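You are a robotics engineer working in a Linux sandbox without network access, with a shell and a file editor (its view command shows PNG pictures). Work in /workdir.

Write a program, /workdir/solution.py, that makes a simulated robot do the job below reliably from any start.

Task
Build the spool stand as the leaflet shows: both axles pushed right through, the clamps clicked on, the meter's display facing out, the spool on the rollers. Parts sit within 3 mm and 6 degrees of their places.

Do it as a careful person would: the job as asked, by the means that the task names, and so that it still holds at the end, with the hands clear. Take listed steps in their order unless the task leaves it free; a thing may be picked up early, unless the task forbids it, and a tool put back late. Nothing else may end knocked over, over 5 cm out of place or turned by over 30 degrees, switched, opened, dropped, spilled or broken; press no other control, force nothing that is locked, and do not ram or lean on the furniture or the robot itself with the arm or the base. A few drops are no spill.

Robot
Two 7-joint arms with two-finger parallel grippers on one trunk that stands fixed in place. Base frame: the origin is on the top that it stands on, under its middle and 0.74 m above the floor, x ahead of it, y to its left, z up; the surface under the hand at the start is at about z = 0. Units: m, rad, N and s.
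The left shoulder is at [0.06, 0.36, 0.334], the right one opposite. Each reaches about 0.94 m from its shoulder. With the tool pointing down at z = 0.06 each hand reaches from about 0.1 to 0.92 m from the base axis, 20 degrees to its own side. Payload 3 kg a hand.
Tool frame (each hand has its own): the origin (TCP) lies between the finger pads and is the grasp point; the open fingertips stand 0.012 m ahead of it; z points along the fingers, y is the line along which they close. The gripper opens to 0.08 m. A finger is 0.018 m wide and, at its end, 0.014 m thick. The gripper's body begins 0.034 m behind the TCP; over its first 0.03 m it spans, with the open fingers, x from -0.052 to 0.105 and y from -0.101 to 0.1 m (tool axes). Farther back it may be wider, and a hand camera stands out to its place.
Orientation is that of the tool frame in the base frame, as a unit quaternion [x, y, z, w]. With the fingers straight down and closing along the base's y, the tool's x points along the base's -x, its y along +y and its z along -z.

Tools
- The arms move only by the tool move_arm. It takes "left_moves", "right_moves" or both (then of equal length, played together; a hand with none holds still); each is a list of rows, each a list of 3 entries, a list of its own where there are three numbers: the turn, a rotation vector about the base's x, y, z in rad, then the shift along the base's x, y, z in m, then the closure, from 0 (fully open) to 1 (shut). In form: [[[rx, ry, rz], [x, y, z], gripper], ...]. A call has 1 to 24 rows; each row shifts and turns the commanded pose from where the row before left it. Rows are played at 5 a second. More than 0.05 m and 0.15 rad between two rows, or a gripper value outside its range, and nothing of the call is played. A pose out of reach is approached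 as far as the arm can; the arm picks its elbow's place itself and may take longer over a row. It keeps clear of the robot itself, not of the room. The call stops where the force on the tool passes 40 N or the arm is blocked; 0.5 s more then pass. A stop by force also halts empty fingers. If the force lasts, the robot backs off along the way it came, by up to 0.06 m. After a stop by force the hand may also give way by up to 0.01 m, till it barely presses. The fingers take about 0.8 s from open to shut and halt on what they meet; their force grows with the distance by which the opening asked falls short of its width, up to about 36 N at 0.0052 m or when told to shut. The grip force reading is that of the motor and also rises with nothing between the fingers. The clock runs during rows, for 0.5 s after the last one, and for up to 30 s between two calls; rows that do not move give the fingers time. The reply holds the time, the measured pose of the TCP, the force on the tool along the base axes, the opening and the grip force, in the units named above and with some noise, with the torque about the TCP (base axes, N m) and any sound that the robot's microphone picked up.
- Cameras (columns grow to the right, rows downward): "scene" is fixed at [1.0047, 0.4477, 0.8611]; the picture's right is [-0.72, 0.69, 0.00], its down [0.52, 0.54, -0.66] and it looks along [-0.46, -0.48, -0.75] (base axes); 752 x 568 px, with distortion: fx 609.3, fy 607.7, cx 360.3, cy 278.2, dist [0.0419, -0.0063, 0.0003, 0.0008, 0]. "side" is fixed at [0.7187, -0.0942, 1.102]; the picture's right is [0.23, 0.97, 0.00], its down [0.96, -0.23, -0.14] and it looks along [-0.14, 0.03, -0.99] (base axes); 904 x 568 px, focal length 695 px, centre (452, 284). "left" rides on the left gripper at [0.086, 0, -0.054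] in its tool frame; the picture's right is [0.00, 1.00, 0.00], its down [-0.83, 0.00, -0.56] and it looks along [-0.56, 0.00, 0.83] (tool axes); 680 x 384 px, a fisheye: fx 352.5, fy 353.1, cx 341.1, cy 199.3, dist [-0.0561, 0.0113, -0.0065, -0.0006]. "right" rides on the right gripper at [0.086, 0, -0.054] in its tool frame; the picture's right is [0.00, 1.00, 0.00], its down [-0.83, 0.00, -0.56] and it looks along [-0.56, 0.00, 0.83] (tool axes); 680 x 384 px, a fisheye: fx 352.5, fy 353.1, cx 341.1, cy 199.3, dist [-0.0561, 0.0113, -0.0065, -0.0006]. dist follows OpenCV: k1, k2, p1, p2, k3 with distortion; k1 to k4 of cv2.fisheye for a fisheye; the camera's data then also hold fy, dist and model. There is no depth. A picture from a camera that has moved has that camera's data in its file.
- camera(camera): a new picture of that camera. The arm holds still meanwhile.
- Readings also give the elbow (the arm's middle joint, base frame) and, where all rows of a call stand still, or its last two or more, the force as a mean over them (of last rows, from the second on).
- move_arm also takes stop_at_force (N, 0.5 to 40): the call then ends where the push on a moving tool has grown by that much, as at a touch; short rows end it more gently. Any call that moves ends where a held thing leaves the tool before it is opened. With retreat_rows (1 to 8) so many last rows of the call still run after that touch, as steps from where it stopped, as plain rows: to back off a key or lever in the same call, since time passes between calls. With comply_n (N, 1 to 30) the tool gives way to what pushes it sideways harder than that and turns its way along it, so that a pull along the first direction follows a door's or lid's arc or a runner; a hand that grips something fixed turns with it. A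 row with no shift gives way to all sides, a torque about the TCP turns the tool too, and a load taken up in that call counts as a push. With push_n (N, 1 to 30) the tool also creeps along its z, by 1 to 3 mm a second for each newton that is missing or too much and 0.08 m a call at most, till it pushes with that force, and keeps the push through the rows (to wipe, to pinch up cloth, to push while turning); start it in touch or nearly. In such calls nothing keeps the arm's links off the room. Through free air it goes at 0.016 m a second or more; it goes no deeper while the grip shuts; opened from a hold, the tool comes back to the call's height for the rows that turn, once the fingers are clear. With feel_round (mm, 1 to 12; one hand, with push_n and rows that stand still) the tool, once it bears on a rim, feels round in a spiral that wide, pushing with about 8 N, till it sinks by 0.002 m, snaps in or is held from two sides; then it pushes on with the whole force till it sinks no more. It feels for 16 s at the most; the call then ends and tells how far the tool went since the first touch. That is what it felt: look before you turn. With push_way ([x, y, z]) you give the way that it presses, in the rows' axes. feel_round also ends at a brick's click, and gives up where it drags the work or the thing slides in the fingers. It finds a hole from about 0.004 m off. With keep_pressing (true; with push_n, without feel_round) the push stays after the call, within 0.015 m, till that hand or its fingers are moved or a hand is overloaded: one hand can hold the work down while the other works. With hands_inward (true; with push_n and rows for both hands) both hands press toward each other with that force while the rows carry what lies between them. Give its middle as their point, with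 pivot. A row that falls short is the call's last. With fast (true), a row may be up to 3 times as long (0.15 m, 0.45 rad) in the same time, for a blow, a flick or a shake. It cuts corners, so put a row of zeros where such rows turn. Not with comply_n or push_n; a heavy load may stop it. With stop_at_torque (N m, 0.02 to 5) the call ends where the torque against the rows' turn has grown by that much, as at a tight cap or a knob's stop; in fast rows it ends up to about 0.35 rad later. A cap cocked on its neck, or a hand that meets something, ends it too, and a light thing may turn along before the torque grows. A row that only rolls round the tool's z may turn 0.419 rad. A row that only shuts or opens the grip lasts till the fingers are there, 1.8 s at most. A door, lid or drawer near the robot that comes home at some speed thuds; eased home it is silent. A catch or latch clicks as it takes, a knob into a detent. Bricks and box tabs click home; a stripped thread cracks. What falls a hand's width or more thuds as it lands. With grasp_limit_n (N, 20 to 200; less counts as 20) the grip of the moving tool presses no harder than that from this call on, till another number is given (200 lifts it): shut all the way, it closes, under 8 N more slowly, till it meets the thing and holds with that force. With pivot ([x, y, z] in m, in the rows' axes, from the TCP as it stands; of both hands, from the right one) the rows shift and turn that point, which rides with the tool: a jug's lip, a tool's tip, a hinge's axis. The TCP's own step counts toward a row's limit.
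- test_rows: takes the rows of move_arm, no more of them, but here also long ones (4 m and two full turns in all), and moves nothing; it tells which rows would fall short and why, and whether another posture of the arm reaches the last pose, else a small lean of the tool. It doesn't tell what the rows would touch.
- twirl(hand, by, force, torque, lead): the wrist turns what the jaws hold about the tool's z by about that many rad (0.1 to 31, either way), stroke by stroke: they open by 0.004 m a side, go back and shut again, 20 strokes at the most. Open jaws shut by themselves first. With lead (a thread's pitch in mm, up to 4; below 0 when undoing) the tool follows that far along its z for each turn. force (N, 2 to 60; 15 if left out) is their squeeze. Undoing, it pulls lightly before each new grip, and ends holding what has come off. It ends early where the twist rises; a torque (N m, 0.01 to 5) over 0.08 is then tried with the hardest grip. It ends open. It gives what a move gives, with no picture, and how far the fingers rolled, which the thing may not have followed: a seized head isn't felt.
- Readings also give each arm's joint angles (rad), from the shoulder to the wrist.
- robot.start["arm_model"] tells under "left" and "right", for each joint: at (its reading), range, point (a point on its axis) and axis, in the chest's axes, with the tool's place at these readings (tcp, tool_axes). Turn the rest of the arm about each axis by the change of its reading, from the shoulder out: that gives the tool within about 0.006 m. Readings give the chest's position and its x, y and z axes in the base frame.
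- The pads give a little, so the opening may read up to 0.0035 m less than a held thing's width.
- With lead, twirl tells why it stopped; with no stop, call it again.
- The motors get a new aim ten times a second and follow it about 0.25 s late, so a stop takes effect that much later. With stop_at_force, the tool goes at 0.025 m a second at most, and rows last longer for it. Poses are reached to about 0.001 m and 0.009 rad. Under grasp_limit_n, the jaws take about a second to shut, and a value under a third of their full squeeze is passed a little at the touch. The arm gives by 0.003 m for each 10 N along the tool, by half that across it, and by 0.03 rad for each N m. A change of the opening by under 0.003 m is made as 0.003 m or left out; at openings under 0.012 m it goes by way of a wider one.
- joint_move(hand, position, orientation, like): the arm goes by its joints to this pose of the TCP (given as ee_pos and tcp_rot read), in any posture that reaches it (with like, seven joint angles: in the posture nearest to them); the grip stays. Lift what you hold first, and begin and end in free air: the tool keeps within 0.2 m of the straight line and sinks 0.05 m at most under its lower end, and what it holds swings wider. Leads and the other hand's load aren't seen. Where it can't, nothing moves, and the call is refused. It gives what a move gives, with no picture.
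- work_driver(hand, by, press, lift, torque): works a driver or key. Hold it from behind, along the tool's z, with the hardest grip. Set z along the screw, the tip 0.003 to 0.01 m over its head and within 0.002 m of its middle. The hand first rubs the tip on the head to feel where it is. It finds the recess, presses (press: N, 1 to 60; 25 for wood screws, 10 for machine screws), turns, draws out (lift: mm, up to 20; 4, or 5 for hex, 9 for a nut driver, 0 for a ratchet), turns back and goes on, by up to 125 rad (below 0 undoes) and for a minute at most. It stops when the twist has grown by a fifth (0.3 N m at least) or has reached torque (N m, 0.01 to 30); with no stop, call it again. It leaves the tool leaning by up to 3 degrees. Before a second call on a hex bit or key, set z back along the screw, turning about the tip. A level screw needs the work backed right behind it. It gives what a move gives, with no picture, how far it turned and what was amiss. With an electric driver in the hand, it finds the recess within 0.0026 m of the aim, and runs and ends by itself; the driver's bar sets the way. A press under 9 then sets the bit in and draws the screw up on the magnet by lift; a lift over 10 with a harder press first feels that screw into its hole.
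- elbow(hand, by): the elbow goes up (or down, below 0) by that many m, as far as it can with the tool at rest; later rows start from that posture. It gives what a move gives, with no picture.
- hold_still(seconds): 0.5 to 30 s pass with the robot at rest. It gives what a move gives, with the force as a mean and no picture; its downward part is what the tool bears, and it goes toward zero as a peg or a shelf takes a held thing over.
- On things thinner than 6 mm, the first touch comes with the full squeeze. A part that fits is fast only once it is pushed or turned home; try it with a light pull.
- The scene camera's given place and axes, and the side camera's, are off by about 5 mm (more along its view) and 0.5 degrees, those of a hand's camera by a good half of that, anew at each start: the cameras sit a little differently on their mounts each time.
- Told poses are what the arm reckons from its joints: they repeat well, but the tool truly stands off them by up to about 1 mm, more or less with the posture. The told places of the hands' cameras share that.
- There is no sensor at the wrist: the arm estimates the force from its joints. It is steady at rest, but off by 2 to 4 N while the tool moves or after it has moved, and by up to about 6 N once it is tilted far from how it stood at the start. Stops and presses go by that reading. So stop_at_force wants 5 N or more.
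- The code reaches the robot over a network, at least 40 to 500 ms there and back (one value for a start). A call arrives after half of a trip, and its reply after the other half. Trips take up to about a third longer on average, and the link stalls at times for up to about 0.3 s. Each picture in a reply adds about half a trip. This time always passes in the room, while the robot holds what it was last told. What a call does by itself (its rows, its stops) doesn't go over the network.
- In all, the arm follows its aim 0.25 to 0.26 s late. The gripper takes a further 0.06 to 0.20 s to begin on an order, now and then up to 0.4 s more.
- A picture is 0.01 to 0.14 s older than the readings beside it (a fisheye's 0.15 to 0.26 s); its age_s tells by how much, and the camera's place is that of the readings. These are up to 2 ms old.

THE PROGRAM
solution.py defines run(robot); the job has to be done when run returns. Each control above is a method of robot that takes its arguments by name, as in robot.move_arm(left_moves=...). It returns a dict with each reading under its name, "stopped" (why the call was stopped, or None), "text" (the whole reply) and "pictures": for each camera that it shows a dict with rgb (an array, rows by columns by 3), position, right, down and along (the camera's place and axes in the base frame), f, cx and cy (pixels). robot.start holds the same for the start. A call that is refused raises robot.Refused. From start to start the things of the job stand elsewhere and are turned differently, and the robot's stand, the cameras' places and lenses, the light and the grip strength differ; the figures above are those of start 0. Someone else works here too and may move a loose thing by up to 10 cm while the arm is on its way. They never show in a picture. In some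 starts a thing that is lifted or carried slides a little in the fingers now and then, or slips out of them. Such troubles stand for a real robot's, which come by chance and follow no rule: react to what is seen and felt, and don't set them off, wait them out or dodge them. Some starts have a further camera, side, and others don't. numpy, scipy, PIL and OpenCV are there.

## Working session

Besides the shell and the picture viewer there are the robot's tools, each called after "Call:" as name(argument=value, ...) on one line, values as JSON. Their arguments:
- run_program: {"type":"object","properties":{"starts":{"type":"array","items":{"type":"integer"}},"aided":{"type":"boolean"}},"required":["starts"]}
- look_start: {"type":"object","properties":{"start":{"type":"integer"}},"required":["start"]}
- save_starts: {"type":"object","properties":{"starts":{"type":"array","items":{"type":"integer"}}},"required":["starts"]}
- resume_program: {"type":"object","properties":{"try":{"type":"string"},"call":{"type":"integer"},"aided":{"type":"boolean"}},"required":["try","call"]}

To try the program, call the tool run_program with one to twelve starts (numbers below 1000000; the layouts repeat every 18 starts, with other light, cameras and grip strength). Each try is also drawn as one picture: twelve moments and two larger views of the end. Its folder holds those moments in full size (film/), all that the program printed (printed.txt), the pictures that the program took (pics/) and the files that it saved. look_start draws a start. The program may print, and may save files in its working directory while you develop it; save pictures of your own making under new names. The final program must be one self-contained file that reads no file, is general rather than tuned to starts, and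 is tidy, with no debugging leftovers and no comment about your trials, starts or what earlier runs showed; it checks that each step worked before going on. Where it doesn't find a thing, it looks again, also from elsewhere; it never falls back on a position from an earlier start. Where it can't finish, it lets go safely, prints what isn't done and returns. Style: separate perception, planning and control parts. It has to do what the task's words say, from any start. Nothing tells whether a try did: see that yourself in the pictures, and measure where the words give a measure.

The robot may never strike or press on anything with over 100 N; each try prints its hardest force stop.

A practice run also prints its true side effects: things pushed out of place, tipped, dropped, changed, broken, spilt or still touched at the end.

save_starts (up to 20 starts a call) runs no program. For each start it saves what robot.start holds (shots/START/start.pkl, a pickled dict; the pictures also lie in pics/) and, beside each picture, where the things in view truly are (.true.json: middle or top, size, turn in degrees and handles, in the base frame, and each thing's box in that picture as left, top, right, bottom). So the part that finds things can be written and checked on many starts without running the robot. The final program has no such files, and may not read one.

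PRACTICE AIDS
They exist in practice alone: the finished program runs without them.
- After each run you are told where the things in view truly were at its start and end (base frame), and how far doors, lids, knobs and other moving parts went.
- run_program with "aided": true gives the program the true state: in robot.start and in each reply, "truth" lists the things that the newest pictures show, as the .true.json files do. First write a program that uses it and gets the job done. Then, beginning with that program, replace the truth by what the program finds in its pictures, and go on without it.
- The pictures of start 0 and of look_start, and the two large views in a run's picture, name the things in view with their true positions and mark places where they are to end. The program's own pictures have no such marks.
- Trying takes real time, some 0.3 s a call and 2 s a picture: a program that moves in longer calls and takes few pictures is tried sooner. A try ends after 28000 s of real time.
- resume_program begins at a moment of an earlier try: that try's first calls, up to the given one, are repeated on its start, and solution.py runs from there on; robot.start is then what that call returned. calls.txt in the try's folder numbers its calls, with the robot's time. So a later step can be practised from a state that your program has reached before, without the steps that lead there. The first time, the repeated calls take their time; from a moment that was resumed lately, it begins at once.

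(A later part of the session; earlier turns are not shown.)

```bash
cd /workdir; cat src/10_geometry.py src/20_kit.py
```

```text
"""Builds the spool stand from the kit on the bench, in the order of its leaflet.

Parts: geometry, the kit's description, perception, planning, control and the job itself.
Poses are 4 x 4 matrices and lengths are in metres, but shapes are written in millimetres.
"""
import contextlib
import itertools
from dataclasses import dataclass
from functools import cached_property, lru_cache

import cv2
import numpy as np
from scipy.ndimage import gaussian_filter1d
from scipy.spatial.transform import Rotation

MM = 1e-3
DEG = np.pi / 180
X, Y, Z = np.eye(3)
SIGNS = (-1, 1)


class Trouble(Exception):
    """A step did not work."""


class NoPlan(Trouble):
    """No way to do a thing was found, and nothing has moved."""


# ---------------------------------------------------------------------------------------------
# Geometry
# ---------------------------------------------------------------------------------------------

def highest(scored):
    """The thing with the highest score among (score, thing) pairs."""
    return max(scored, key=lambda pair: pair[0])[1]


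def unit(vector):
    return vector / (np.linalg.norm(vector) + 1e-12)


def turn(vector):
    """The rotation matrix of a rotation vector."""
    return Rotation.from_rotvec(vector).as_matrix()


def turn_between(start, end):
    """The rotation vector, in outer axes, that takes the axes of one pose to those of another."""
    return Rotation.from_matrix(end[:3, :3] @ start[:3, :3].T).as_rotvec()


def swing(start, end):
    """The shortest rotation vector that takes one unit vector to another."""
    axis = np.cross(start, end)
    size = np.arctan2(np.linalg.norm(axis), start @ end)
    return unit(axis if size < 3.14 else np.cross(start, np.roll(start, 1))) * size


def make_pose(position=(0, 0, 0), rotation=None):
    pose = np.eye(4)
    pose[:3, 3] = position
    if rotation is not None:
        pose[:3, :3] = rotation
    return pose


def invert(pose):
    return make_pose(-pose[:3, :3].T @ pose[:3, 3], pose[:3, :3].T)


def carry(pose, points):
    """Points given in a pose's frame, in the outer frame."""
    return np.asarray(points) @ pose[:3, :3].T + pose[:3, 3]


def moved(pose, shift=(0, 0, 0), rotation=(0, 0, 0), about=None):
    """A pose turned about a point (its origin by default) and shifted, all in outer axes."""
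    about = pose[:3, 3] if about is None else about
    matrix = turn(rotation)
    return make_pose(about + matrix @ (pose[:3, 3] - about) + shift, matrix @ pose[:3, :3])


def distance(first, second):
    return float(np.linalg.norm(first[:3, 3] - second[:3, 3]))


def angle(first, second):
    return float(np.linalg.norm(turn_between(first, second)))


def box(x0, x1, y0, y1, z0, z1):
    """A solid, as (axis, centre, half size); a box has no axis."""
    low, high = np.array([x0, y0, z0]) * MM, np.array([x1, y1, z1]) * MM
    return -1, (low + high) / 2, np.abs(high - low) / 2


def cylinder(axis, radius, start, end, centre=(0, 0, 0)):
    centre, half = np.array(centre, float), np.full(3, float(radius))
    centre[axis], half[axis] = (start + end) / 2, abs(end - start) / 2
    return axis, centre * MM, half * MM


def tray(x, y, half_x, half_y, wall, z0, z1):
    """Four walls round an opening."""
    return ([box(x - half_x - wall, x + half_x + wall, y + s * half_y, y + s * (half_y + wall), z0, z1)
             for s in SIGNS]
            + [box(x + s * half_x, x + s * (half_x + wall), y - half_y, y + half_y, z0, z1) for s in SIGNS])


class Shape:
    """A union of boxes and cylinders, given by colour, whose edges are sampled every `step` mm."""

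    def __init__(self, step=2.0, **by_colour):
        solids = [solid for group in by_colour.values() for solid in group]
        self.by_colour = by_colour
        self.colours = [colour for colour, group in by_colour.items() for _ in group]
        self.axes, self.centres, self.halves = (np.array(column) for column in zip(*solids))
        self.step = step * MM
        self.cylinders = [(j, axis, [k for k in range(3) if k != axis])
                          for j, axis in enumerate(self.axes) if axis >= 0]
        self.corners = [self._corners(*solid) for solid in solids]
        self.wires = [self._wire(*solid) for solid in solids]
        self.low, self.high = (self.centres - self.halves).min(0), (self.centres + self.halves).max(0)
        self.middle, self.radius = (self.low + self.high) / 2, np.linalg.norm(self.high - self.low) / 2

    @staticmethod
    def _corners(axis, centre, half):
        if axis < 0:
            return centre + half * np.array(list(itertools.product(SIGNS, repeat=3)))
        ring = [(end, np.cos(t), np.sin(t)) for end in SIGNS for t in np.arange(24) * np.pi / 12]
        return centre + half * np.roll(ring, axis, axis=1)

    def _wire(self, axis, centre, half):
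        """Points all along one solid's edges, and round its side if it is a cylinder."""
        spans = [np.linspace(-1, 1, int(2 * h / self.step) + 2) for h in half]
        if axis < 0:
            unit = [np.roll([(t, a, b) for t in spans[k] for a in SIGNS for b in SIGNS], k, axis=1) for k in range(3)]
            return centre + half * np.vstack(unit)
        ring = [(along, np.cos(t), np.sin(t)) for along in spans[axis] for t in np.arange(24) * np.pi / 12]
        return centre + half * np.roll(ring, axis, axis=1)

    def _along(self, half):
        count = max(1, int((2 * half - 1.5 * MM) / self.step))
        return ((np.arange(count) + 0.5) / count * 2 - 1) * max(0, 1 - 0.75 * MM / half)

    @cached_property
    def creases(self):
        """Points and tangents of the edges of the union."""
        rows = []
        for axis, centre, half in zip(self.axes, self.centres, self.halves):
            if axis >= 0:
                count = int(9 * half[axis - 1] / self.step)
                for end, t in itertools.product(SIGNS, np.arange(count) * 2 * np.pi / count):
                    rows.append((centre + half * np.roll((end, np.cos(t), np.sin(t)), axis),
                                 np.roll((0, -np.sin(t), np.cos(t)), axis), np.roll(X, axis)))
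                continue
            for k in np.flatnonzero(half > 1.4 * MM):
                for t, a, b in itertools.product(self._along(half[k]), SIGNS, SIGNS):
                    rows.append((centre + half * np.roll((t, a, b), k), np.roll(X, k), np.roll(Y, k)))
        points, tangents, sides = np.array(rows).transpose(1, 0, 2)
        filled = sum(self.distance(points + 0.05 * MM * (a * sides + b * np.cross(tangents, sides))) < 0
                     for a in SIGNS for b in SIGNS)
        return points[filled % 2 == 1], tangents[filled % 2 == 1]

    def edges(self, eye):
        """Points and tangents of the creases and of the cylinders' limbs that are in sight of a point."""
        points, tangents = ([part] for part in self.creases)
        for j, axis, _ in self.cylinders:
            _, u, v = np.roll(eye - self.centres[j], -axis)
            spread = np.arccos(min(1.0, self.halves[j, axis - 1] / np.hypot(u, v)))
            limbs = [(along, np.cos(t), np.sin(t)) for along in self._along(self.halves[j, axis])
                     for t in np.arctan2(v, u) + spread * np.array(SIGNS)]
            points.append(self.centres[j] + self.halves[j] * np.roll(limbs, axis, axis=1))
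            tangents.append(np.tile(np.roll(X, axis), (len(limbs), 1)))
        points, tangents = np.vstack(points), np.vstack(tangents)
        seen = self.entries(eye, points, -0.15 * MM).min(0) >= 1
        return points[seen], tangents[seen]

    def distance(self, points):
        """Signed distance of points from the surface."""
        offsets = points.T[:, None] - self.centres.T[..., None]
        excess = np.abs(offsets) - self.halves.T[..., None]
        for j, _, (u, v) in self.cylinders:
            excess[u, j], excess[v, j] = np.hypot(offsets[u, j], offsets[v, j]) - self.halves[j, u], -1
        return (np.sqrt((np.maximum(excess, 0) ** 2).sum(0)) + np.minimum(excess.max(0), 0)).min(0)

    def entries(self, eye, points, margin):
        """At what share of the way from the eye to each point each solid, grown by a margin, is entered."""
        halves = np.maximum(self.halves + margin, 1e-5).T[..., None]
        origin = (eye - self.centres).T[..., None] / halves
        ray = np.ascontiguousarray((points - eye).T + 1e-12)[:, None] / halves
        middle, half = -origin / ray, np.abs(1 / ray)
        enter, leave = (middle - half).max(0), (middle + half).min(0)
        for j, _, across in self.cylinders:
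            start, way = origin[across, j, 0], ray[across, j]
            a, b = (way ** 2).sum(0), start @ way
            root = np.sqrt(np.maximum(b * b - a * (start @ start - 1), 0))
            enter[j], leave[j] = np.maximum(enter[j], (-b - root) / a), np.minimum(leave[j], (-b + root) / a)
        return np.where((enter < leave) & (leave > 0), enter, np.inf)


@dataclass(eq=False)
class Body:
    """A shape at a pose."""
    shape: Shape
    pose: np.ndarray

    @property
    def middle(self):
        return carry(self.pose, self.shape.middle)

    @property
    def corners(self):
        return carry(self.pose, np.vstack(self.shape.corners))

    @property
    def wire(self):
        return carry(self.pose, np.vstack(self.shape.wires))

    def entries(self, eye, points, margin=0.0):
        inverse = invert(self.pose)
        return self.shape.entries(carry(inverse, eye), carry(inverse, points), margin)

    def hides(self, eye, points):
        """Which of some points the body hides from an eye."""
        towards, rays = self.middle - eye, points - eye
        shares = np.clip(rays @ towards / (rays ** 2).sum(1), 0, 1)
        hidden = np.linalg.norm(shares[:, None] * rays - towards, axis=1) < self.shape.radius
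        if hidden.any():
            hidden[hidden] = self.entries(eye, points[hidden], 0.5 * MM).min(0) < 1
        return hidden

    def overlaps(self, other):
        """Whether the middle of one of the body's solids lies inside another body."""
        return other.gap_to_points(carry(self.pose, self.shape.centres), MM) < 0

    def gap_to_points(self, points, limit):
        """The least distance to any of the points, or the limit if that is less."""
        points = carry(invert(self.pose), points)
        near = points[((points > self.shape.low - limit) & (points < self.shape.high + limit)).all(1)]
        return min(limit, self.shape.distance(near).min()) if len(near) else limit

    def gap(self, others, limit):
        """The least distance to any of the other bodies, or the limit if that is less."""
        wire = self.wire
        for other in others:
            if np.linalg.norm(other.middle - self.middle) < other.shape.radius + self.shape.radius + limit:
                limit = other.gap_to_points(wire, limit)
                limit = self.gap_to_points(other.wire, limit)
        return limit


# ---------------------------------------------------------------------------------------------
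# The kit, the bench and the hand
# ---------------------------------------------------------------------------------------------

@dataclass
class Grip:
    """Where a part may be pinched: a spot (mm), the closing axis, the width there, how far the TCP may stay
    behind the spot, how little the grip is liked, and the room that the open jaws leave on each side."""
    spot: tuple
    axis: np.ndarray
    width: float
    backs: tuple
    cost: float = 0.0
    room: float = 9.0


@dataclass(eq=False)
class Kind:
    """A kind of part, whose frame is parallel to the base's when it is seated.

    It can lie with any of `rests` up, looks and fits the same under the rotations `alike`, and is
    looked for by the colours in `tells`, or else by the first of its colours.
    """
    name: str
    shape: Shape
    rests: list
    alike: list
    grips: list = ()
    tells: tuple = ()

    @cached_property
    def mark(self):
        """The piece of it that it is looked for by."""
        return Shape(**{colour: self.shape.by_colour[colour] for colour in self.tells or self.shape.colours[:1]})


def turns(axis, count):
    return [turn(axis * 2 * np.pi * k / count) for k in range(count)]


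def both_ends(rotations):
    return [rotation @ flip for rotation in rotations for flip in turns(Z, 2)]


def cheek_solids():
    solids = [box(-60, 60, -6, 6, 0, 20), box(-12.7, 12.7, -6, 6, 20, 23)]
    for s in SIGNS:
        solids += [box(s * 12.7, s * 28.4, -6, 6, 20, 37), box(s * 51.6, s * 60, -6, 6, 20, 37),
                   box(s * 28.4, s * 51.6, -4.4, 4.4, 20, 23)]
        for side in SIGNS:
            solids += [box(s * x0, s * x1, side * 4.4, side * 6, 20, top)
                       for x0, x1, top in ((28.4, 34.5, 37), (34.5, 45.5, 28), (45.5, 51.6, 37))]
    return solids


def base_solids():
    solids = [box(-98, 98, -58, 58, 0, 8), *tray(0, 0, 15.3, 19.3, 2, 8, 17.5),
              *tray(83, 0, 8.15, 25, 2.2, 8, 18.5), *tray(-85, 0, 7.05, 7.05, 2.2, 8, 26.6)]
    for side in SIGNS:
        solids += tray(0, side * 36, 61.2, 7.2, 2, 8, 22.8)
        for x in (-40, 40):
            solids += [box(x + x0, x + x1, side * 11, side * 17, 8, top)
                       for x0, x1, top in ((-15.7, -12.65, 47), (-12.65, 12.65, 31.4), (12.65, 15.7, 47))]
    return solids


BASE = Kind("base", Shape(3.0, grey=base_solids()), [Z], [np.eye(3)])
CARTRIDGE = Kind(
    "cartridge", Shape(orange=[box(-13.9, 13.9, -17.9, 17.9, 0, 25)], grey=[box(-14, 14, -18, 18, 25, 28)]),
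    [Z, X, Y, -Z], turns(Z, 2),
    [Grip((0, 0, 20), Y, 36, (7, 3)), Grip((0, 0, 14), Y, 36, (0, 6), 2), Grip((0, 0, 14), X, 28, (0, 6), 2),
     Grip((0, 0, 14), Z, 28, (0, 6), 2)], ("orange", "grey"))
CHEEK = Kind(
    "cheek", Shape(blue=cheek_solids()), [Z, Y, -Z], turns(Z, 2),
    [*(Grip((x, 0, 29), Y, 12, (8,)) for x in (-40, 40)), *(Grip((x, 0, 12), Y, 12, (0, 8), 3) for x in (-40, 0, 40)),
     *(Grip((x, 0, 18.5), Z, 37, (0, 7.5), 2) for x in (-21, 21))])
BEARING = Kind(
    "bearing", Shape(1.2, steel=[cylinder(1, 11, -3.5, 3.5), cylinder(1, 5.8, -3.7, 3.7)],
                     red=[cylinder(1, 8.8, -3.6, 3.6)]),
    [Z, Y], both_ends(turns(Y, 24)),
    [Grip((0, 0, 0), Y, 7, (13,)), *(Grip((0, 0, 0), r @ X, 22, (4, 9.5), 3) for r in turns(Y, 12)[:6])])
ROLLER = Kind(
    "roller", Shape(dark=[cylinder(1, 12, -26, 26), *(cylinder(1, 16, s * 26, s * 29) for s in SIGNS)]),
    [Z, Y], both_ends(turns(Y, 24)),
    [Grip((0, 0, 0), r @ X, 24, (4,)) for r in turns(Y, 24)[:12]] + [Grip((0, 0, 0), Y, 58, (0, 8), 3)])
AXLE = Kind(
    "axle", Shape(steel=[cylinder(1, 3.8, -46, 42), cylinder(1, 2.8, -51, -46)], red=[cylinder(1, 9, 42, 58)]),
    [Z, Z - 0.06 * Y], turns(Y, 24),
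    [Grip((0, 53.5, 0), r @ X, 18, (3, 5)) for r in turns(Y, 24)[:12]] + [Grip((0, 10, 0), X, 7.6, (3, 7), 3)],
    ("red",))
CLAMP = Kind(
    "clamp", Shape(yellow=[box(-60, 60, -6, 6, 20, 28), box(-27, 27, -6, 6, 12, 20), box(-12, 12, -6, 6, 0, 12),
                           *(box(s * 54, s * 60, -6, 6, 12, 20) for s in SIGNS)]),
    [Z, Y, -Z], turns(Z, 2),
    [Grip((0, 0, 22), Y, 12, (4,)), *(Grip((x, 0, 22), Y, 12, (4,), 3) for x in (-20, 20)),
     Grip((0, 0, 14), Z, 28, (0, 7.5), 2), *(Grip((x, 0, 24), Z, 8, (0, 7.5), 2) for x in (-40, 40))])
GUIDE = Kind(
    "guide", Shape(green=[box(-6, 6, -6, 6, 0, 68), cylinder(0, 12, -6, 6, (0, 0, 68))]),
    [Z, X, Y - 0.09 * Z], turns(Z, 2),
    [Grip((0, 0, 68), X, 12, (3,)), Grip((0, 0, 68), Y, 24, (3, 7.5), 1),
     *(Grip((0, 0, z), axis, 12, (0, 7.5), 2) for z in (20, 44) for axis in (X, Y))])
METER = Kind(
    "meter", Shape(dark=[box(-7, 7, -24, 24, 0, 32)], display=[box(6, 7.1, -20.3, 20.3, 12, 31.8)]),
    [Z, X, -X, -Z, Y], [np.eye(3)],
    [Grip((0, 0, 22), X, 14, (4,)), Grip((0, 0, 22), Y, 48, (4,), 1), Grip((0, 0, 10), Y, 48, (0, 6.5), 3),
     *(Grip((0, y, 16), Z, 32, (0, 6.5), 1) for y in (-14, 0, 14)),
     *(Grip((0, y, 22), X, 14, (4,), 1) for y in (-14, 14))])
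SPOOL = Kind(
    "spool", Shape(3.0, purple=[cylinder(1, 62, -19.5, 19.5)], grey=[cylinder(1, 70, s * 19.5, s * 22) for s in SIGNS]),
    [Z, Y], both_ends(turns(Y, 24)), [Grip((0, 0, 0), Y, 44, (50,), room=13)])
KINDS = (SPOOL, BASE, CHEEK, CLAMP, GUIDE, AXLE, CARTRIDGE, ROLLER, METER, BEARING)


@dataclass(eq=False)
class Step:
    """A step of the leaflet: a part's place in the base's frame (mm) and how it goes in.

    It goes in along `way` at `pace` mm a row, and is guided over the last `depth` mm. It is let go `drop` mm
    short of its place, or up to `slack` mm earlier if it meets a force of `touch` N; one that `clicks` is pressed
    home. `follows` marks the axes along which the place moves with the cheeks, which have play in their slots.
    """
    kind: Kind
    place: tuple
    depth: float
    drop: float = 0.5
    follows: tuple = (0, 0, 0)
    way: tuple = (0, 0, -1)
    clicks: bool = False
    pace: float = 2.0
    touch: float = 8.0
    slack: float = 2.0

    @property
    def rise(self):
        """How far over its place the part is held to be seen together with the stand."""
        return (min(self.depth, 28) + 12) * MM


STEPS = [
    Step(CARTRIDGE, (0, 0, 10), 7.5),
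    *(Step(CHEEK, (0, y, 10), 12.8) for y in (36, -36)),
    *(Step(BEARING, (x, y, 44), 14, 3.5, (1, 1, 0), slack=4) for y in (36, -36) for x in (-40, 40)),
    *(Step(ROLLER, (x, 0, 43.4), 28, 2, (0, 1, 0)) for x in (-40, 40)),
    *(Step(AXLE, (x, 0, 43.6), 93, 0.3, (1, 1, 0), (0, -1, 0), pace=1.5, touch=5) for x in (-40, 40)),
    *(Step(CLAMP, (0, y, 35.6), 11.5, 2.5, (1, 1, 0), clicks=True) for y in (36, -36)),
    Step(GUIDE, (-85, 0, 10), 16.6),
    Step(METER, (83, 0, 10), 8.5),
    Step(SPOOL, (0, 0, 115), 10),
]

# The leaflet lies on a wedge and leans back by 30 degrees; it is found by the figure at its lower right.
SHEET = Shape(10.0, anything=[box(-3, 0, -210, 210, 0, 297)])
LEAFLET = Shape(10.0, anything=[box(-back, 0, -211, 211, low, 297) for back, low in ((25, 0), (65, 25), (128, 55))])
FIGURE = Kind("leaflet", Shape(purple=[box(-1, 0, 90, 163, 32, 56)], grey=[box(-1, 0, 50, 203, 0, 7)],
                               yellow=[box(-1, 0, 90, 163, z, z + 8) for z in (19, 61)]),
              [X + 1.732 * Z], [np.eye(3)])

# The kit board, its label, the wall at the end of the bench and the bench's top, in the board's frame.
BOARD = Shape(8.0, anything=[box(-160, 160, -440, 440, 0, 8)])
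BOARD_TOP = 8 * MM
LABEL = Shape(10.0, steel=[box(128, 156, -425, -295, 7, 8)])
WALL = Shape(40.0, anything=[box(-700, 90, -760, -605, 0, 1000)])
BENCH = Shape(100.0, anything=[box(-300, 204, -595, 590, -30, 0)])


def forks(ys, inner, seat, top):
    """Forks that a rod lies in."""
    return [box(x0, x1, y - 2.5, y + 2.5, 8, z) for y in ys
            for x0, x1, z in ((-inner - 3, -inner, top), (-inner, inner, seat), (inner, inner + 3, top))]


# The board's cradles: the kind that they hold, their shape, and the places (mm) of the parts in them.
CRADLES = [(kind, Shape(board=solids), make_pose(np.array(place) * MM)) for kind, solids, places in (
    (CHEEK, tray(0, 0, 61.5, 7.2, 2, 8, 18), [(70, y, 8) for y in (-395, -333)]),
    (CLAMP, tray(0, 0, 13, 7.2, 2, 8, 18), [(-85, y, 8) for y in (-395, -333)]),
    (BEARING, tray(0, 0, 12, 4.3, 2, 8, 18), [(x, y, 19) for x in (40, 110) for y in (-255, -195)]),
    (ROLLER, forks((-14, 14), 12.6, 14, 25), [(x, -225, 26) for x in (-120, -50)]),
    (AXLE, forks((-28, 30), 4.5, 17, 23.5), [(x, 228, 21) for x in (55, 115)]),
    (GUIDE, tray(0, 0, 7, 7, 2, 8, 22), [(-60, -125, 8)]),
    (SPOOL, tray(0, 0, 32, 24, 3, 8, 21), [(-70, 330, 80)])) for place in places]

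# The robot's post and the feet of its arms, in the base frame.
TRUNK = Shape(20.0, anything=[cylinder(2, 50, 0, 900), *(cylinder(2, 95, 0, 400, (50, s * 360, 0)) for s in SIGNS)])

# The tool's frame: fingers down, the hand camera's place, and the way in which it sees best.
DOWN = np.diag([-1.0, 1.0, -1.0])
CAMERA = np.array([86, 0, -54]) * MM
SIGHT = turn(-27 * DEG * Y) @ Z
WIDEST = 80
PADS = Shape(1.0, dark=[box(-7.4, 9.8, s * 40, s * 49.3, -6.2, 8.8) for s in SIGNS])
BETWEEN_PADS = Shape(anything=[box(-10, 10, -42, 42, -8, 11)])
HAND_BODY = Shape(4.0, anything=[
    box(-24, 24, -101, 101, -44, -34), box(-33, 33, -103, 103, -100, -44), box(-55, -30, -22, 22, -92, -40),
    box(68, 111, -24, 24, -94, -43), box(30, 75, -18, 18, -104, -60), cylinder(2, 52, -230, -100)])


@lru_cache(maxsize=None)
def fingers_shape(opening):
    """The fingers in the tool's frame, with the jaws so many mm apart."""
    return Shape(4.0, anything=[box(-half, half, s * opening / 2, s * (opening / 2 + out), z0, z1) for s in SIGNS
                                for half, out, z0, z1 in ((9, 14.2, -6, 12), (9.5, 20, -15, -6), (10.5, 26.5, -36, -15))])


@lru_cache(maxsize=None)
def hand_shape(opening):
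    return Shape(4.0, anything=fingers_shape(opening).by_colour["anything"] + HAND_BODY.by_colour["anything"])
```

```bash
cd /workdir; cat src/30_camera.py src/50_scene.py
```

```text
# ---------------------------------------------------------------------------------------------
# Perception: pictures and edge fitting
# ---------------------------------------------------------------------------------------------

class Picture:
    """A picture with its camera's pose and lens, and the bodies that ride in front of that camera."""

    def __init__(self, data, mount=np.eye(4), screens=()):
        self.rgb = np.asarray(data["rgb"], np.float32)
        axes = Rotation.from_matrix(np.column_stack([data["right"], data["down"], data["along"]])).as_matrix()
        self.pose = make_pose(data["position"], axes) @ mount
        self.size = np.array(self.rgb.shape[1::-1])
        self.focal = np.array([data["f"], data.get("fy", data["f"])])
        self.centre = np.array([data["cx"], data["cy"]])
        self.fisheye = data.get("model") == "fisheye"
        self.dist = np.array(data.get("dist", np.zeros(5)), float)
        self.screens = list(screens)
        self.classes = None

    @property
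    def eye(self):
        return self.pose[:3, 3]

    def project(self, points):
        """The pixels of points; those outside the lens's field come out far off the picture."""
        x, y, z = np.moveaxis((points - self.eye) @ self.pose[:3, :3], -1, 0)
        off_axis = np.arctan2(np.hypot(x, y), z)
        if self.fisheye:
            scale = off_axis * np.polyval([*self.dist[::-1], 1], off_axis ** 2) / (np.hypot(x, y) + 1e-12)
            u, v = x * scale, y * scale
        else:
            k1, k2, p1, p2, k3 = self.dist
            x, y = x / np.maximum(z, 1e-6), y / np.maximum(z, 1e-6)
            square = x * x + y * y
            scale = np.polyval([k3, k2, k1, 1], square)
            u = x * scale + 2 * p1 * x * y + p2 * (square + 2 * x * x)
            v = y * scale + 2 * p2 * x * y + p1 * (square + 2 * y * y)
        pixels = np.stack([u, v], -1) * self.focal + self.centre
        return np.where(off_axis[..., None] < (1.06 if self.fisheye else 0.85), pixels, -1000.0)

    def inside(self, pixels, border):
        return ((pixels > border) & (pixels < self.size - 1 - border)).all(-1)

    def shows(self, points, others):
        """Which points are in the picture with nothing in front of them."""
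        shown = self.inside(self.project(points), 5)
        for body in (*self.screens, *others):
            shown[shown] = ~body.hides(self.eye, points[shown])
        return shown


def sample(image, pixels, outside=None):
    """An image's values at a grid of pixels; off the image, those of its border or the value given."""
    pixels = pixels.astype(np.float32)
    mode = cv2.BORDER_REPLICATE if outside is None else cv2.BORDER_CONSTANT
    return cv2.remap(image, pixels[..., 0], pixels[..., 1], cv2.INTER_LINEAR, borderMode=mode,
                     borderValue=(outside or 0,) * 4)


def find_steps(picture, pixels, normals, reach):
    """The offsets and weights of the clearest steps in colour along a line through each pixel."""
    pitch = 1 / 3
    offsets = np.arange(-reach - 2, reach + 2, pitch)
    lines = pixels[:, None] + offsets[:, None] * normals[:, None]
    tangents = normals[:, None, ::-1] * (1, -1)
    colours = sum(sample(picture.rgb, lines + side * tangents) for side in (-2, -1, 0, 1, 2)) / 5
    slope = np.linalg.norm(gaussian_filter1d(colours, 0.7 / pitch, axis=1, order=1), axis=2) / pitch
    before, here, after = slope[:, :-2], slope[:, 1:-1], slope[:, 2:]
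    contrast = np.maximum(here - 2.5, 0) / (colours[:, 1:-1].mean(2) + 40)
    weights = np.where((here >= before) & (here > after), contrast / (contrast + 0.06), 0)
    places = offsets[1:-1] + pitch * np.clip((before - after) / (2 * (before - 2 * here + after) - 1e-9), -1, 1)
    best = np.argsort(-weights, axis=1)[:, :3 + int(reach / 4)]
    return np.take_along_axis(places, best, 1).T, np.take_along_axis(weights, best, 1).T


def visible_edges(picture, body, others, frame, most):
    """Pixels on a body's edges, their normals, and how they move along these as the body moves in a frame."""
    points, tangents = body.shape.edges(carry(invert(body.pose), picture.eye))
    points, tangents = carry(body.pose, points), tangents @ body.pose[:3, :3].T
    along = (picture.project(points + 0.1 * MM * tangents) - picture.project(points)) / 0.1
    length = np.linalg.norm(along, axis=1)
    chosen = np.flatnonzero(picture.shows(points, others) & (length > 0.3) & (length < 50))
    chosen = chosen[np.linspace(0, len(chosen) - 1, min(most, len(chosen))).astype(int)]
    points, normals = points[chosen], along[chosen, ::-1] * (1, -1) / length[chosen, None]
    pixels = picture.project(points)
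    slopes = np.column_stack([((picture.project(points + 1e-6 * axis) - pixels) * normals).sum(1) / 1e-6
                              for axis in frame[:3, :3].T])
    return pixels, normals, np.hstack([slopes, np.cross(carry(invert(frame), points), slopes)])


def fit_edges(body, pictures, others, spread, frame=None):
    """Lays a body's edges on those in the pictures; gives its pose and the share of its edges found.

    `spread` tells how far (mm along, then degrees about the axes of `frame`) the body may be from its
    pose. The search starts from many poses within that, and then narrows in on the best of them.
    """
    frame = make_pose(body.middle) if frame is None else frame
    spread = np.array(spread) * np.repeat([MM, DEG], 3)
    random = np.random.default_rng(0)
    change, found = np.zeros(6), 0.0

    def changed():
        return frame @ make_pose(change[:3], turn(change[3:])) @ invert(frame) @ body.pose

    for starts, share, most in ((120, 1.0, 160), (30, 0.25, 300), (1, 0.0, 700), (1, 0.0, 700)):
        views = [visible_edges(picture, Body(body.shape, changed()), others, frame, most) for picture in pictures]
        slopes = np.vstack([view[2] for view in views]) * spread
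        if len(slopes) < 12:
            return changed(), 0.0
        scatter = share * np.sqrt((slopes ** 2).sum(1).mean())
        steps = [find_steps(picture, *view[:2], np.clip(3 * scatter, 4, 48))
                 for picture, view in zip(pictures, views) if len(view[0])]
        places, weights = (np.hstack(column).astype(np.float32, "C") for column in zip(*steps))
        tries = random.normal(0, 1.2 * share, (starts, 6))
        tries[0] = 0
        trust = min(0.6, 150 / len(slopes))
        for width in np.geomspace(np.clip(scatter / 2.5, 1, 6), 1.2 if starts > 1 else 0.7, 7):
            misses = places - (tries @ slopes.T).astype(np.float32)[:, None]
            pulls = weights * np.exp(-0.5 * (misses / np.float32(width)) ** 2)
            total = pulls.sum(1)
            weighted = (trust / width * total / (total + 0.3))[..., None] * slopes
            pull = np.einsum("kmi,km->ki", weighted, (pulls * misses).sum(1) / (total + 1e-9))
            pull -= tries + change / spread
            tries += np.linalg.solve(weighted.transpose(0, 2, 1) @ slopes + np.eye(6), pull[..., None])[..., 0]
        best = np.argmax(pulls.max(1).mean(1) - 0.004 * ((tries + change / spread) ** 2).sum(1))
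        change += tries[best] * spread
        found = ((np.abs(misses[best]) < 1.2) & (weights > 0.25)).any(0).mean()
    return changed(), found


# ---------------------------------------------------------------------------------------------
# Perception: what is where
# ---------------------------------------------------------------------------------------------

DBG = 0
NOTE = lambda *a: None
def find_mount(shots):
    """How a hand's camera sits off its told place, from pictures of its open jaws and the tool's poses."""
    pictures = [Picture(data) for data, _ in shots]
    for picture, (_, tool) in zip(pictures, shots):
        picture.pose = invert(tool) @ picture.pose
    pads, _ = fit_edges(Body(PADS, np.eye(4)), pictures, [Body(BETWEEN_PADS, np.eye(4))], (2.5, 2.5, 2.5, .1, .1, .1))
    return invert(pictures[0].pose) @ invert(pads) @ pictures[0].pose


@dataclass(eq=False)
class Part(Body):
    kind: Kind
    step: Step = None
    held: bool = False
    display_seen: bool = False
    missed: tuple = ()


def levelled(kind, pose, within, rests=None):
    """The pose set level if it is close to a way of lying on level ground, else None."""
    ups = [pose[:3, :3] @ alike @ unit(rest) for alike in kind.alike for rest in rests or kind.rests]
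    tilt = swing(highest((up[2], up) for up in ups), Z)
    return moved(pose, rotation=tilt, about=carry(pose, kind.shape.middle)) if np.linalg.norm(tilt) < within else None


def nearest_alike(kind, pose, wanted):
    """Of the poses in which a part looks and fits as in a given one, the one turned least from `wanted`."""
    return highest((np.trace(wanted[:3, :3].T @ pose[:3, :3] @ alike), pose @ make_pose(rotation=alike))
                   for alike in kind.alike)


def askew(kind, pose, wanted):
    """The rotation vector by which a part is turned from a pose; a round part's turn about its axis doesn't count."""
    pose = nearest_alike(kind, pose, wanted)
    return swing(wanted[:3, 1], pose[:3, 1]) if len(kind.alike) > 2 else turn_between(wanted, pose)


def display_contrast(pose, picture, others):
    """How much brighter a picture shows the meter's display than the strip under it; 0 if it shows neither."""
    patches = [carry(pose, np.roll(flat_grid(np.linspace(-17, 17, 12), np.linspace(*span, 4), 7.5), 1, -1).reshape(-1, 3) * MM)
               for span in ((16, 28), (3, 9))]
    patches = [patch[picture.shows(patch, others)] for patch in patches]
    if pose[:3, 0] @ unit(picture.eye - pose[:3, 3]) < 0.3 or min(map(len, patches)) < 16:
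        return 0.0
    display, strip = (np.percentile(sample(picture.rgb, picture.project(patch[None]))[..., 1], 60) for patch in patches)
    return float(np.log((display + 5) / (strip + 5)))


def orient_meter(meter, picture, others):
    """Turns the meter's pose the way round in which a picture shows its display, if it does."""
    middle = METER.shape.middle * (0, 1, 1)
    poses = [meter.pose @ make_pose(middle - flip @ middle, flip) for flip in both_ends(turns(X, 2))]
    contrasts = [display_contrast(pose, picture, others) for pose in poses]
    NOTE("display", meter, meter.pose, max(contrasts), contrasts)
    if max(contrasts) > 0.3:
        meter.pose, meter.display_seen = poses[np.argmax(contrasts)], True
    elif meter.pose[2, 0] > 0.8:
        meter.pose = poses[1]


class Scene:
    """The bench and the parts on it, as the pictures have shown them."""

    def __init__(self, pictures):
        self.board = find_board(pictures)
        self.leaflet = []
        self.parts = []
        self.lost = []

    @property
    def cradles(self):
        return [Body(shape, self.board @ make_pose(place[:3, 3] * (1, 1, 0))) for _, shape, place in CRADLES]

    @property
    def base(self):
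        return next((part for part in self.parts if part.kind is BASE), None)

    @property
    def seated(self):
        return [part for part in self.parts if part.step]

    def loose(self, kind):
        return [part for part in self.parts if part.kind is kind and not part.step]

    def missing(self, kind):
        """How many parts of a kind have not been found."""
        return (kind is BASE) + sum(step.kind is kind for step in STEPS) - sum(part.kind is kind for part in self.parts)

    def bodies(self, *without):
        fixtures = [Body(LABEL, self.board), Body(WALL, self.board), Body(TRUNK, np.eye(4)), *self.cradles]
        return [body for body in (*fixtures, *self.leaflet, *self.parts) if body not in without]

    def obstacles(self, *without):
        """What a hand has to keep clear of."""
        held = [part for part in self.parts if part.held]
        return [Body(BOARD, self.board), *self.bodies(*without, *held)]

    def ground(self, point):
        return BOARD_TOP * covers(BOARD, self.board, point)

    def views(self, pictures, part=None):
        """The pictures' evidence about a known part, or about things that are not known yet."""
        for picture in pictures:
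            if picture.classes is None:
                picture.classes = classify(picture, self.board)
        return [Evidence(picture, self.bodies(part), part is None) for picture in pictures]

    def quality(self, body, found, views):
        """How sure it is that a body is there, from its colours and the share of its edges found; sure over 0."""
        middle = body.middle
        in_reach = covers(BENCH, self.board, middle) and TRUNK.distance(middle[None])[0] > 0.04 and middle[0] > 0.05
        colours = standing_out(body, views) if in_reach else -1
        return min(colours - 0.15, found - 0.4) + (colours + found - 1) / 4

    def candidates(self, kind, pictures, count):
        """Up to `count` poses at which the pictures show things of a kind that are not known yet."""
        views, scored, chosen = self.views(pictures), [], {}
        for place in likely_places(kind, views, self.board, 2 * count + 4):
            sure = [body for body, quality in chosen.items() if quality > 0.35]
            near = [view for view in views if view.picture.shows(place[None], view.known)[0]]
            near = sorted(near, key=lambda view: np.linalg.norm(view.picture.eye - place))[:3]
            if len(sure) >= count or not near or any(body.gap_to_points(place[None], 1) < 8 * MM for body in sure):
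                continue
            for pose in match_at(kind, place, self.ground(place), near):
                if standing_out(Body(kind.shape, pose), near) > -0.1:
                    pose, found = self.fit(kind, pose, [view.picture for view in near], self.bodies(), (3, 3, 3, 4, 4, 4))
                    scored.append((self.quality(Body(kind.shape, pose), found, near), Body(kind.shape, pose)))
                    DBG and print(kind.name, place, six(pose), "found %.2f col %.2f q %.2f" % (found, standing_out(scored[-1][1], near), scored[-1][0]))
            chosen = {}
            for quality, body in sorted(scored, key=lambda pair: -pair[0]):
                if quality > 0 and len(chosen) < count and not any(body.overlaps(other) for other in chosen):
                    chosen[body] = quality
        DBG is None and print(kind.name[:3], np.array(list(chosen.values())), end=" ")
        return [body.pose for body in chosen]

    @staticmethod
    def fit(kind, pose, pictures, others, spread):
        pose, found = fit_edges(Body(kind.shape, pose), pictures, others, spread)
        level = levelled(kind, pose, 6 * DEG)
        if level is not None:
            level, found_level = fit_edges(Body(kind.shape, level), pictures, others, (1, 1, 1, 0.1, 0.1, 1))
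            if found_level > found - 0.08:
                return level, found_level
        return pose, found

    def search(self, kind, pictures):
        """Adds the parts of a kind that are still missing, as far as the pictures show them."""
        poses = self.candidates(kind, pictures, self.missing(kind)) if self.missing(kind) else []
        self.parts += [Part(kind.shape, pose, kind) for pose in poses]
        return bool(poses)

    def search_stand(self, pictures):
        """Looks for the base, with all that sits in it, anywhere in the pictures."""
        stand, solids = [self.base, *self.seated], {}
        for part in stand:
            shift = np.array(part.step.place if part.step else 0) * MM
            for colour, group in part.shape.by_colour.items():
                solids.setdefault(colour, []).extend((axis, centre + shift, half) for axis, centre, half in group)
        self.parts = [part for part in self.parts if part not in stand]
        poses = self.candidates(Kind("stand", Shape(3.0, **solids), [Z], [np.eye(3)]), pictures, 1)
        self.parts += stand
        for pose in poses:
            self.move_stand(pose)
        return bool(poses)

    def search_leaflet(self, pictures):
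        self.leaflet = []
        for pose in self.candidates(FIGURE, pictures, 1):
            frame = make_pose(carry(pose, FIGURE.shape.middle))
            pose, _ = fit_edges(Body(SHEET, pose), pictures, self.bodies(), (4, 4, 1, 0.3, 0.3, 4), frame)
            self.leaflet = [Body(LEAFLET, pose)]

    def search_all(self, pictures):
        """Looks for everything that is missing, the most telling things first."""
        self.board, _ = fit_edges(Body(BOARD, self.board), pictures, self.parts, (5, 5, 0.1, 0.01, 0.01, 0.6))
        if not self.leaflet:
            self.search_leaflet(pictures)
        for kind in KINDS:
            self.search(kind, pictures)

    def forget(self, part):
        self.parts.remove(part)
        self.lost.append(part)

    def cradle_place(self, kind, pose):
        """The place in a cradle that a part is in, or None."""
        places = (self.board @ place for held, _, place in CRADLES if held is kind)
        return next((place for place in places
                     if distance(place, pose) < 8 * MM and np.linalg.norm(askew(kind, pose, place)) < 9 * DEG), None)

    def bedded(self, kind, pose):
        """The pose set exactly into a cradle or on the ground, if it is close to that; else None."""
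        place = self.cradle_place(kind, pose)
        if place is not None:
            pose = levelled(kind, pose, np.pi, [Z])
            return moved(pose, (place - pose)[2, 3] * Z)
        pose = levelled(kind, pose, 3 * DEG)
        if pose is not None:
            drop = max(self.ground(corner) - corner[2] for corner in Body(kind.shape, pose).corners)
            return moved(pose, drop * Z) if abs(drop) < 4.5 * MM else None

    def confirm(self, part, pictures, spread):
        """Fits a loose part anew, from the last picture if it lies level; if it doesn't show there, it is forgotten."""
        pose, found = self.fit(part.kind, part.pose, pictures, self.bodies(part), (spread,) * 6)
        bedded = self.bedded(part.kind, pose)
        if bedded is not None:
            fit = fit_edges(Body(part.shape, bedded), pictures[-1:], self.bodies(part), (1.5, 1.5, 0.2, 0.05, 0.05, 1.5))
            pose, found = fit if fit[1] > found - 0.15 else (pose, found)
        colours = agreement(Body(part.shape, pose), self.views(pictures[-1:], part))
        NOTE("confirm", part, pose, found, (colours, bedded is not None and pose is fit[0]))
        if found < 0.45 or colours < 0.15:
            self.forget(part)
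            raise Trouble(f"the {part.kind.name} is not where it was")
        part.pose, place = pose, self.cradle_place(part.kind, pose)
        if place is not None:
            self.board = moved(self.board, (pose - place)[:3, 3] * (1, 1, 0))

    def seat(self, step):
        """The pose in which a step's part is to end."""
        place = np.array(step.place) * MM
        seat = self.base.pose @ make_pose(place)
        cheeks = [nearest_alike(CHEEK, part.pose, seat) @ make_pose(place - np.array(part.step.place) * MM)
                  for part in self.seated if part.kind is CHEEK and part.step.place[1] * place[1] >= 0]
        if cheeks and any(step.follows):
            shift = np.mean([carry(invert(seat), cheek[:3, 3]) for cheek in cheeks], axis=0) * step.follows
            seat = moved(seat @ make_pose(shift), rotation=turn_between(seat, cheeks[0]) * Z * (len(cheeks) == 1))
        return seat

    def misfit(self, part, step):
        """How far a part is from its seat: in mm along the way that it goes in and across that, and in degrees."""
        seat = self.base.pose @ make_pose(np.array(step.place) * MM)
        offset = carry(invert(seat), part.pose[:3, 3]) / MM
        turned = np.linalg.norm(askew(part.kind, part.pose, seat)) / DEG
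        return -offset @ step.way, np.linalg.norm(np.cross(offset, step.way)), turned

    def move_stand(self, pose):
        before, self.base.pose = self.base.pose, levelled(BASE, pose, np.pi)
        for part in self.seated:
            part.pose = self.base.pose @ invert(before) @ part.pose

    def follow_stand(self, pictures):
        """Fits the base anew, and the cheeks within their play; tells whether the pictures show it there."""
        base = self.base
        pose, found = fit_edges(base, pictures, self.bodies(base), (3, 3, 1.5, 0.2, 0.2, 2))
        NOTE("stand", base, pose, found, 0)
        if found < 0.5:
            return False
        self.move_stand(pose)
        for cheek in (part for part in self.seated if part.kind is CHEEK):
            seat = self.seat(cheek.step)
            pose, found = fit_edges(Body(cheek.shape, seat), pictures, self.bodies(cheek), (.7, .7, .1, .1, .1, .5))
            NOTE("cheek", cheek, pose, found, invert(seat) @ pose)
            cheek.pose = pose if found > 0.4 else cheek.pose
        return True

    def put(self, part, step):
        part.step, part.pose = step, nearest_alike(part.kind, self.seat(step), part.pose)

    def in_place(self, part, step, short=0.0):
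        """Whether a part is in a step's place, or at most so many mm short of it."""
        along, across, turned = self.misfit(part, step)
        NOTE("misfit", part, part.pose, 0, (along, across, turned))
        return -3 < along < 2.5 + short and across < 2.8 and turned < 5

    def fit_load(self, part, picture, tool):
        """Fits a held part anew; that it has slid or swung between the pads is believed only on clear evidence."""
        fits, views = [], self.views([picture], part)
        for slide, swung, doubt in ((1.5, 0.3, 0.0), (6, 0.5, 0.15), (4, 4, 0.25), (9, 18, 0.35)):
            pose, found = fit_edges(part, [picture], self.bodies(part), (slide, 0.3, slide, 0.3, swung, 0.3), tool)
            colours = agreement(Body(part.shape, pose), views)
            NOTE("load", part, pose, found, colours)
            fits.append((found + colours / 2 - doubt, pose))
        NOTE("held", part, highest(fits), int(np.argmax([f[0] for f in fits])), part.pose)
        part.pose = highest(fits)

    def fit_seated(self, part, step, picture):
        """Whether a picture shows a part in its place."""
        part.pose = nearest_alike(part.kind, self.seat(step), part.pose)
        part.pose, found = fit_edges(part, [picture], self.bodies(part), (1.5, 1.5, 2, 1.5, 1.5, 1.5))
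        colours = agreement(part, self.views([picture], part))
        NOTE("seated", part, part.pose, found, colours)
        return found > 0.35 and colours > 0 and self.in_place(part, step)
```

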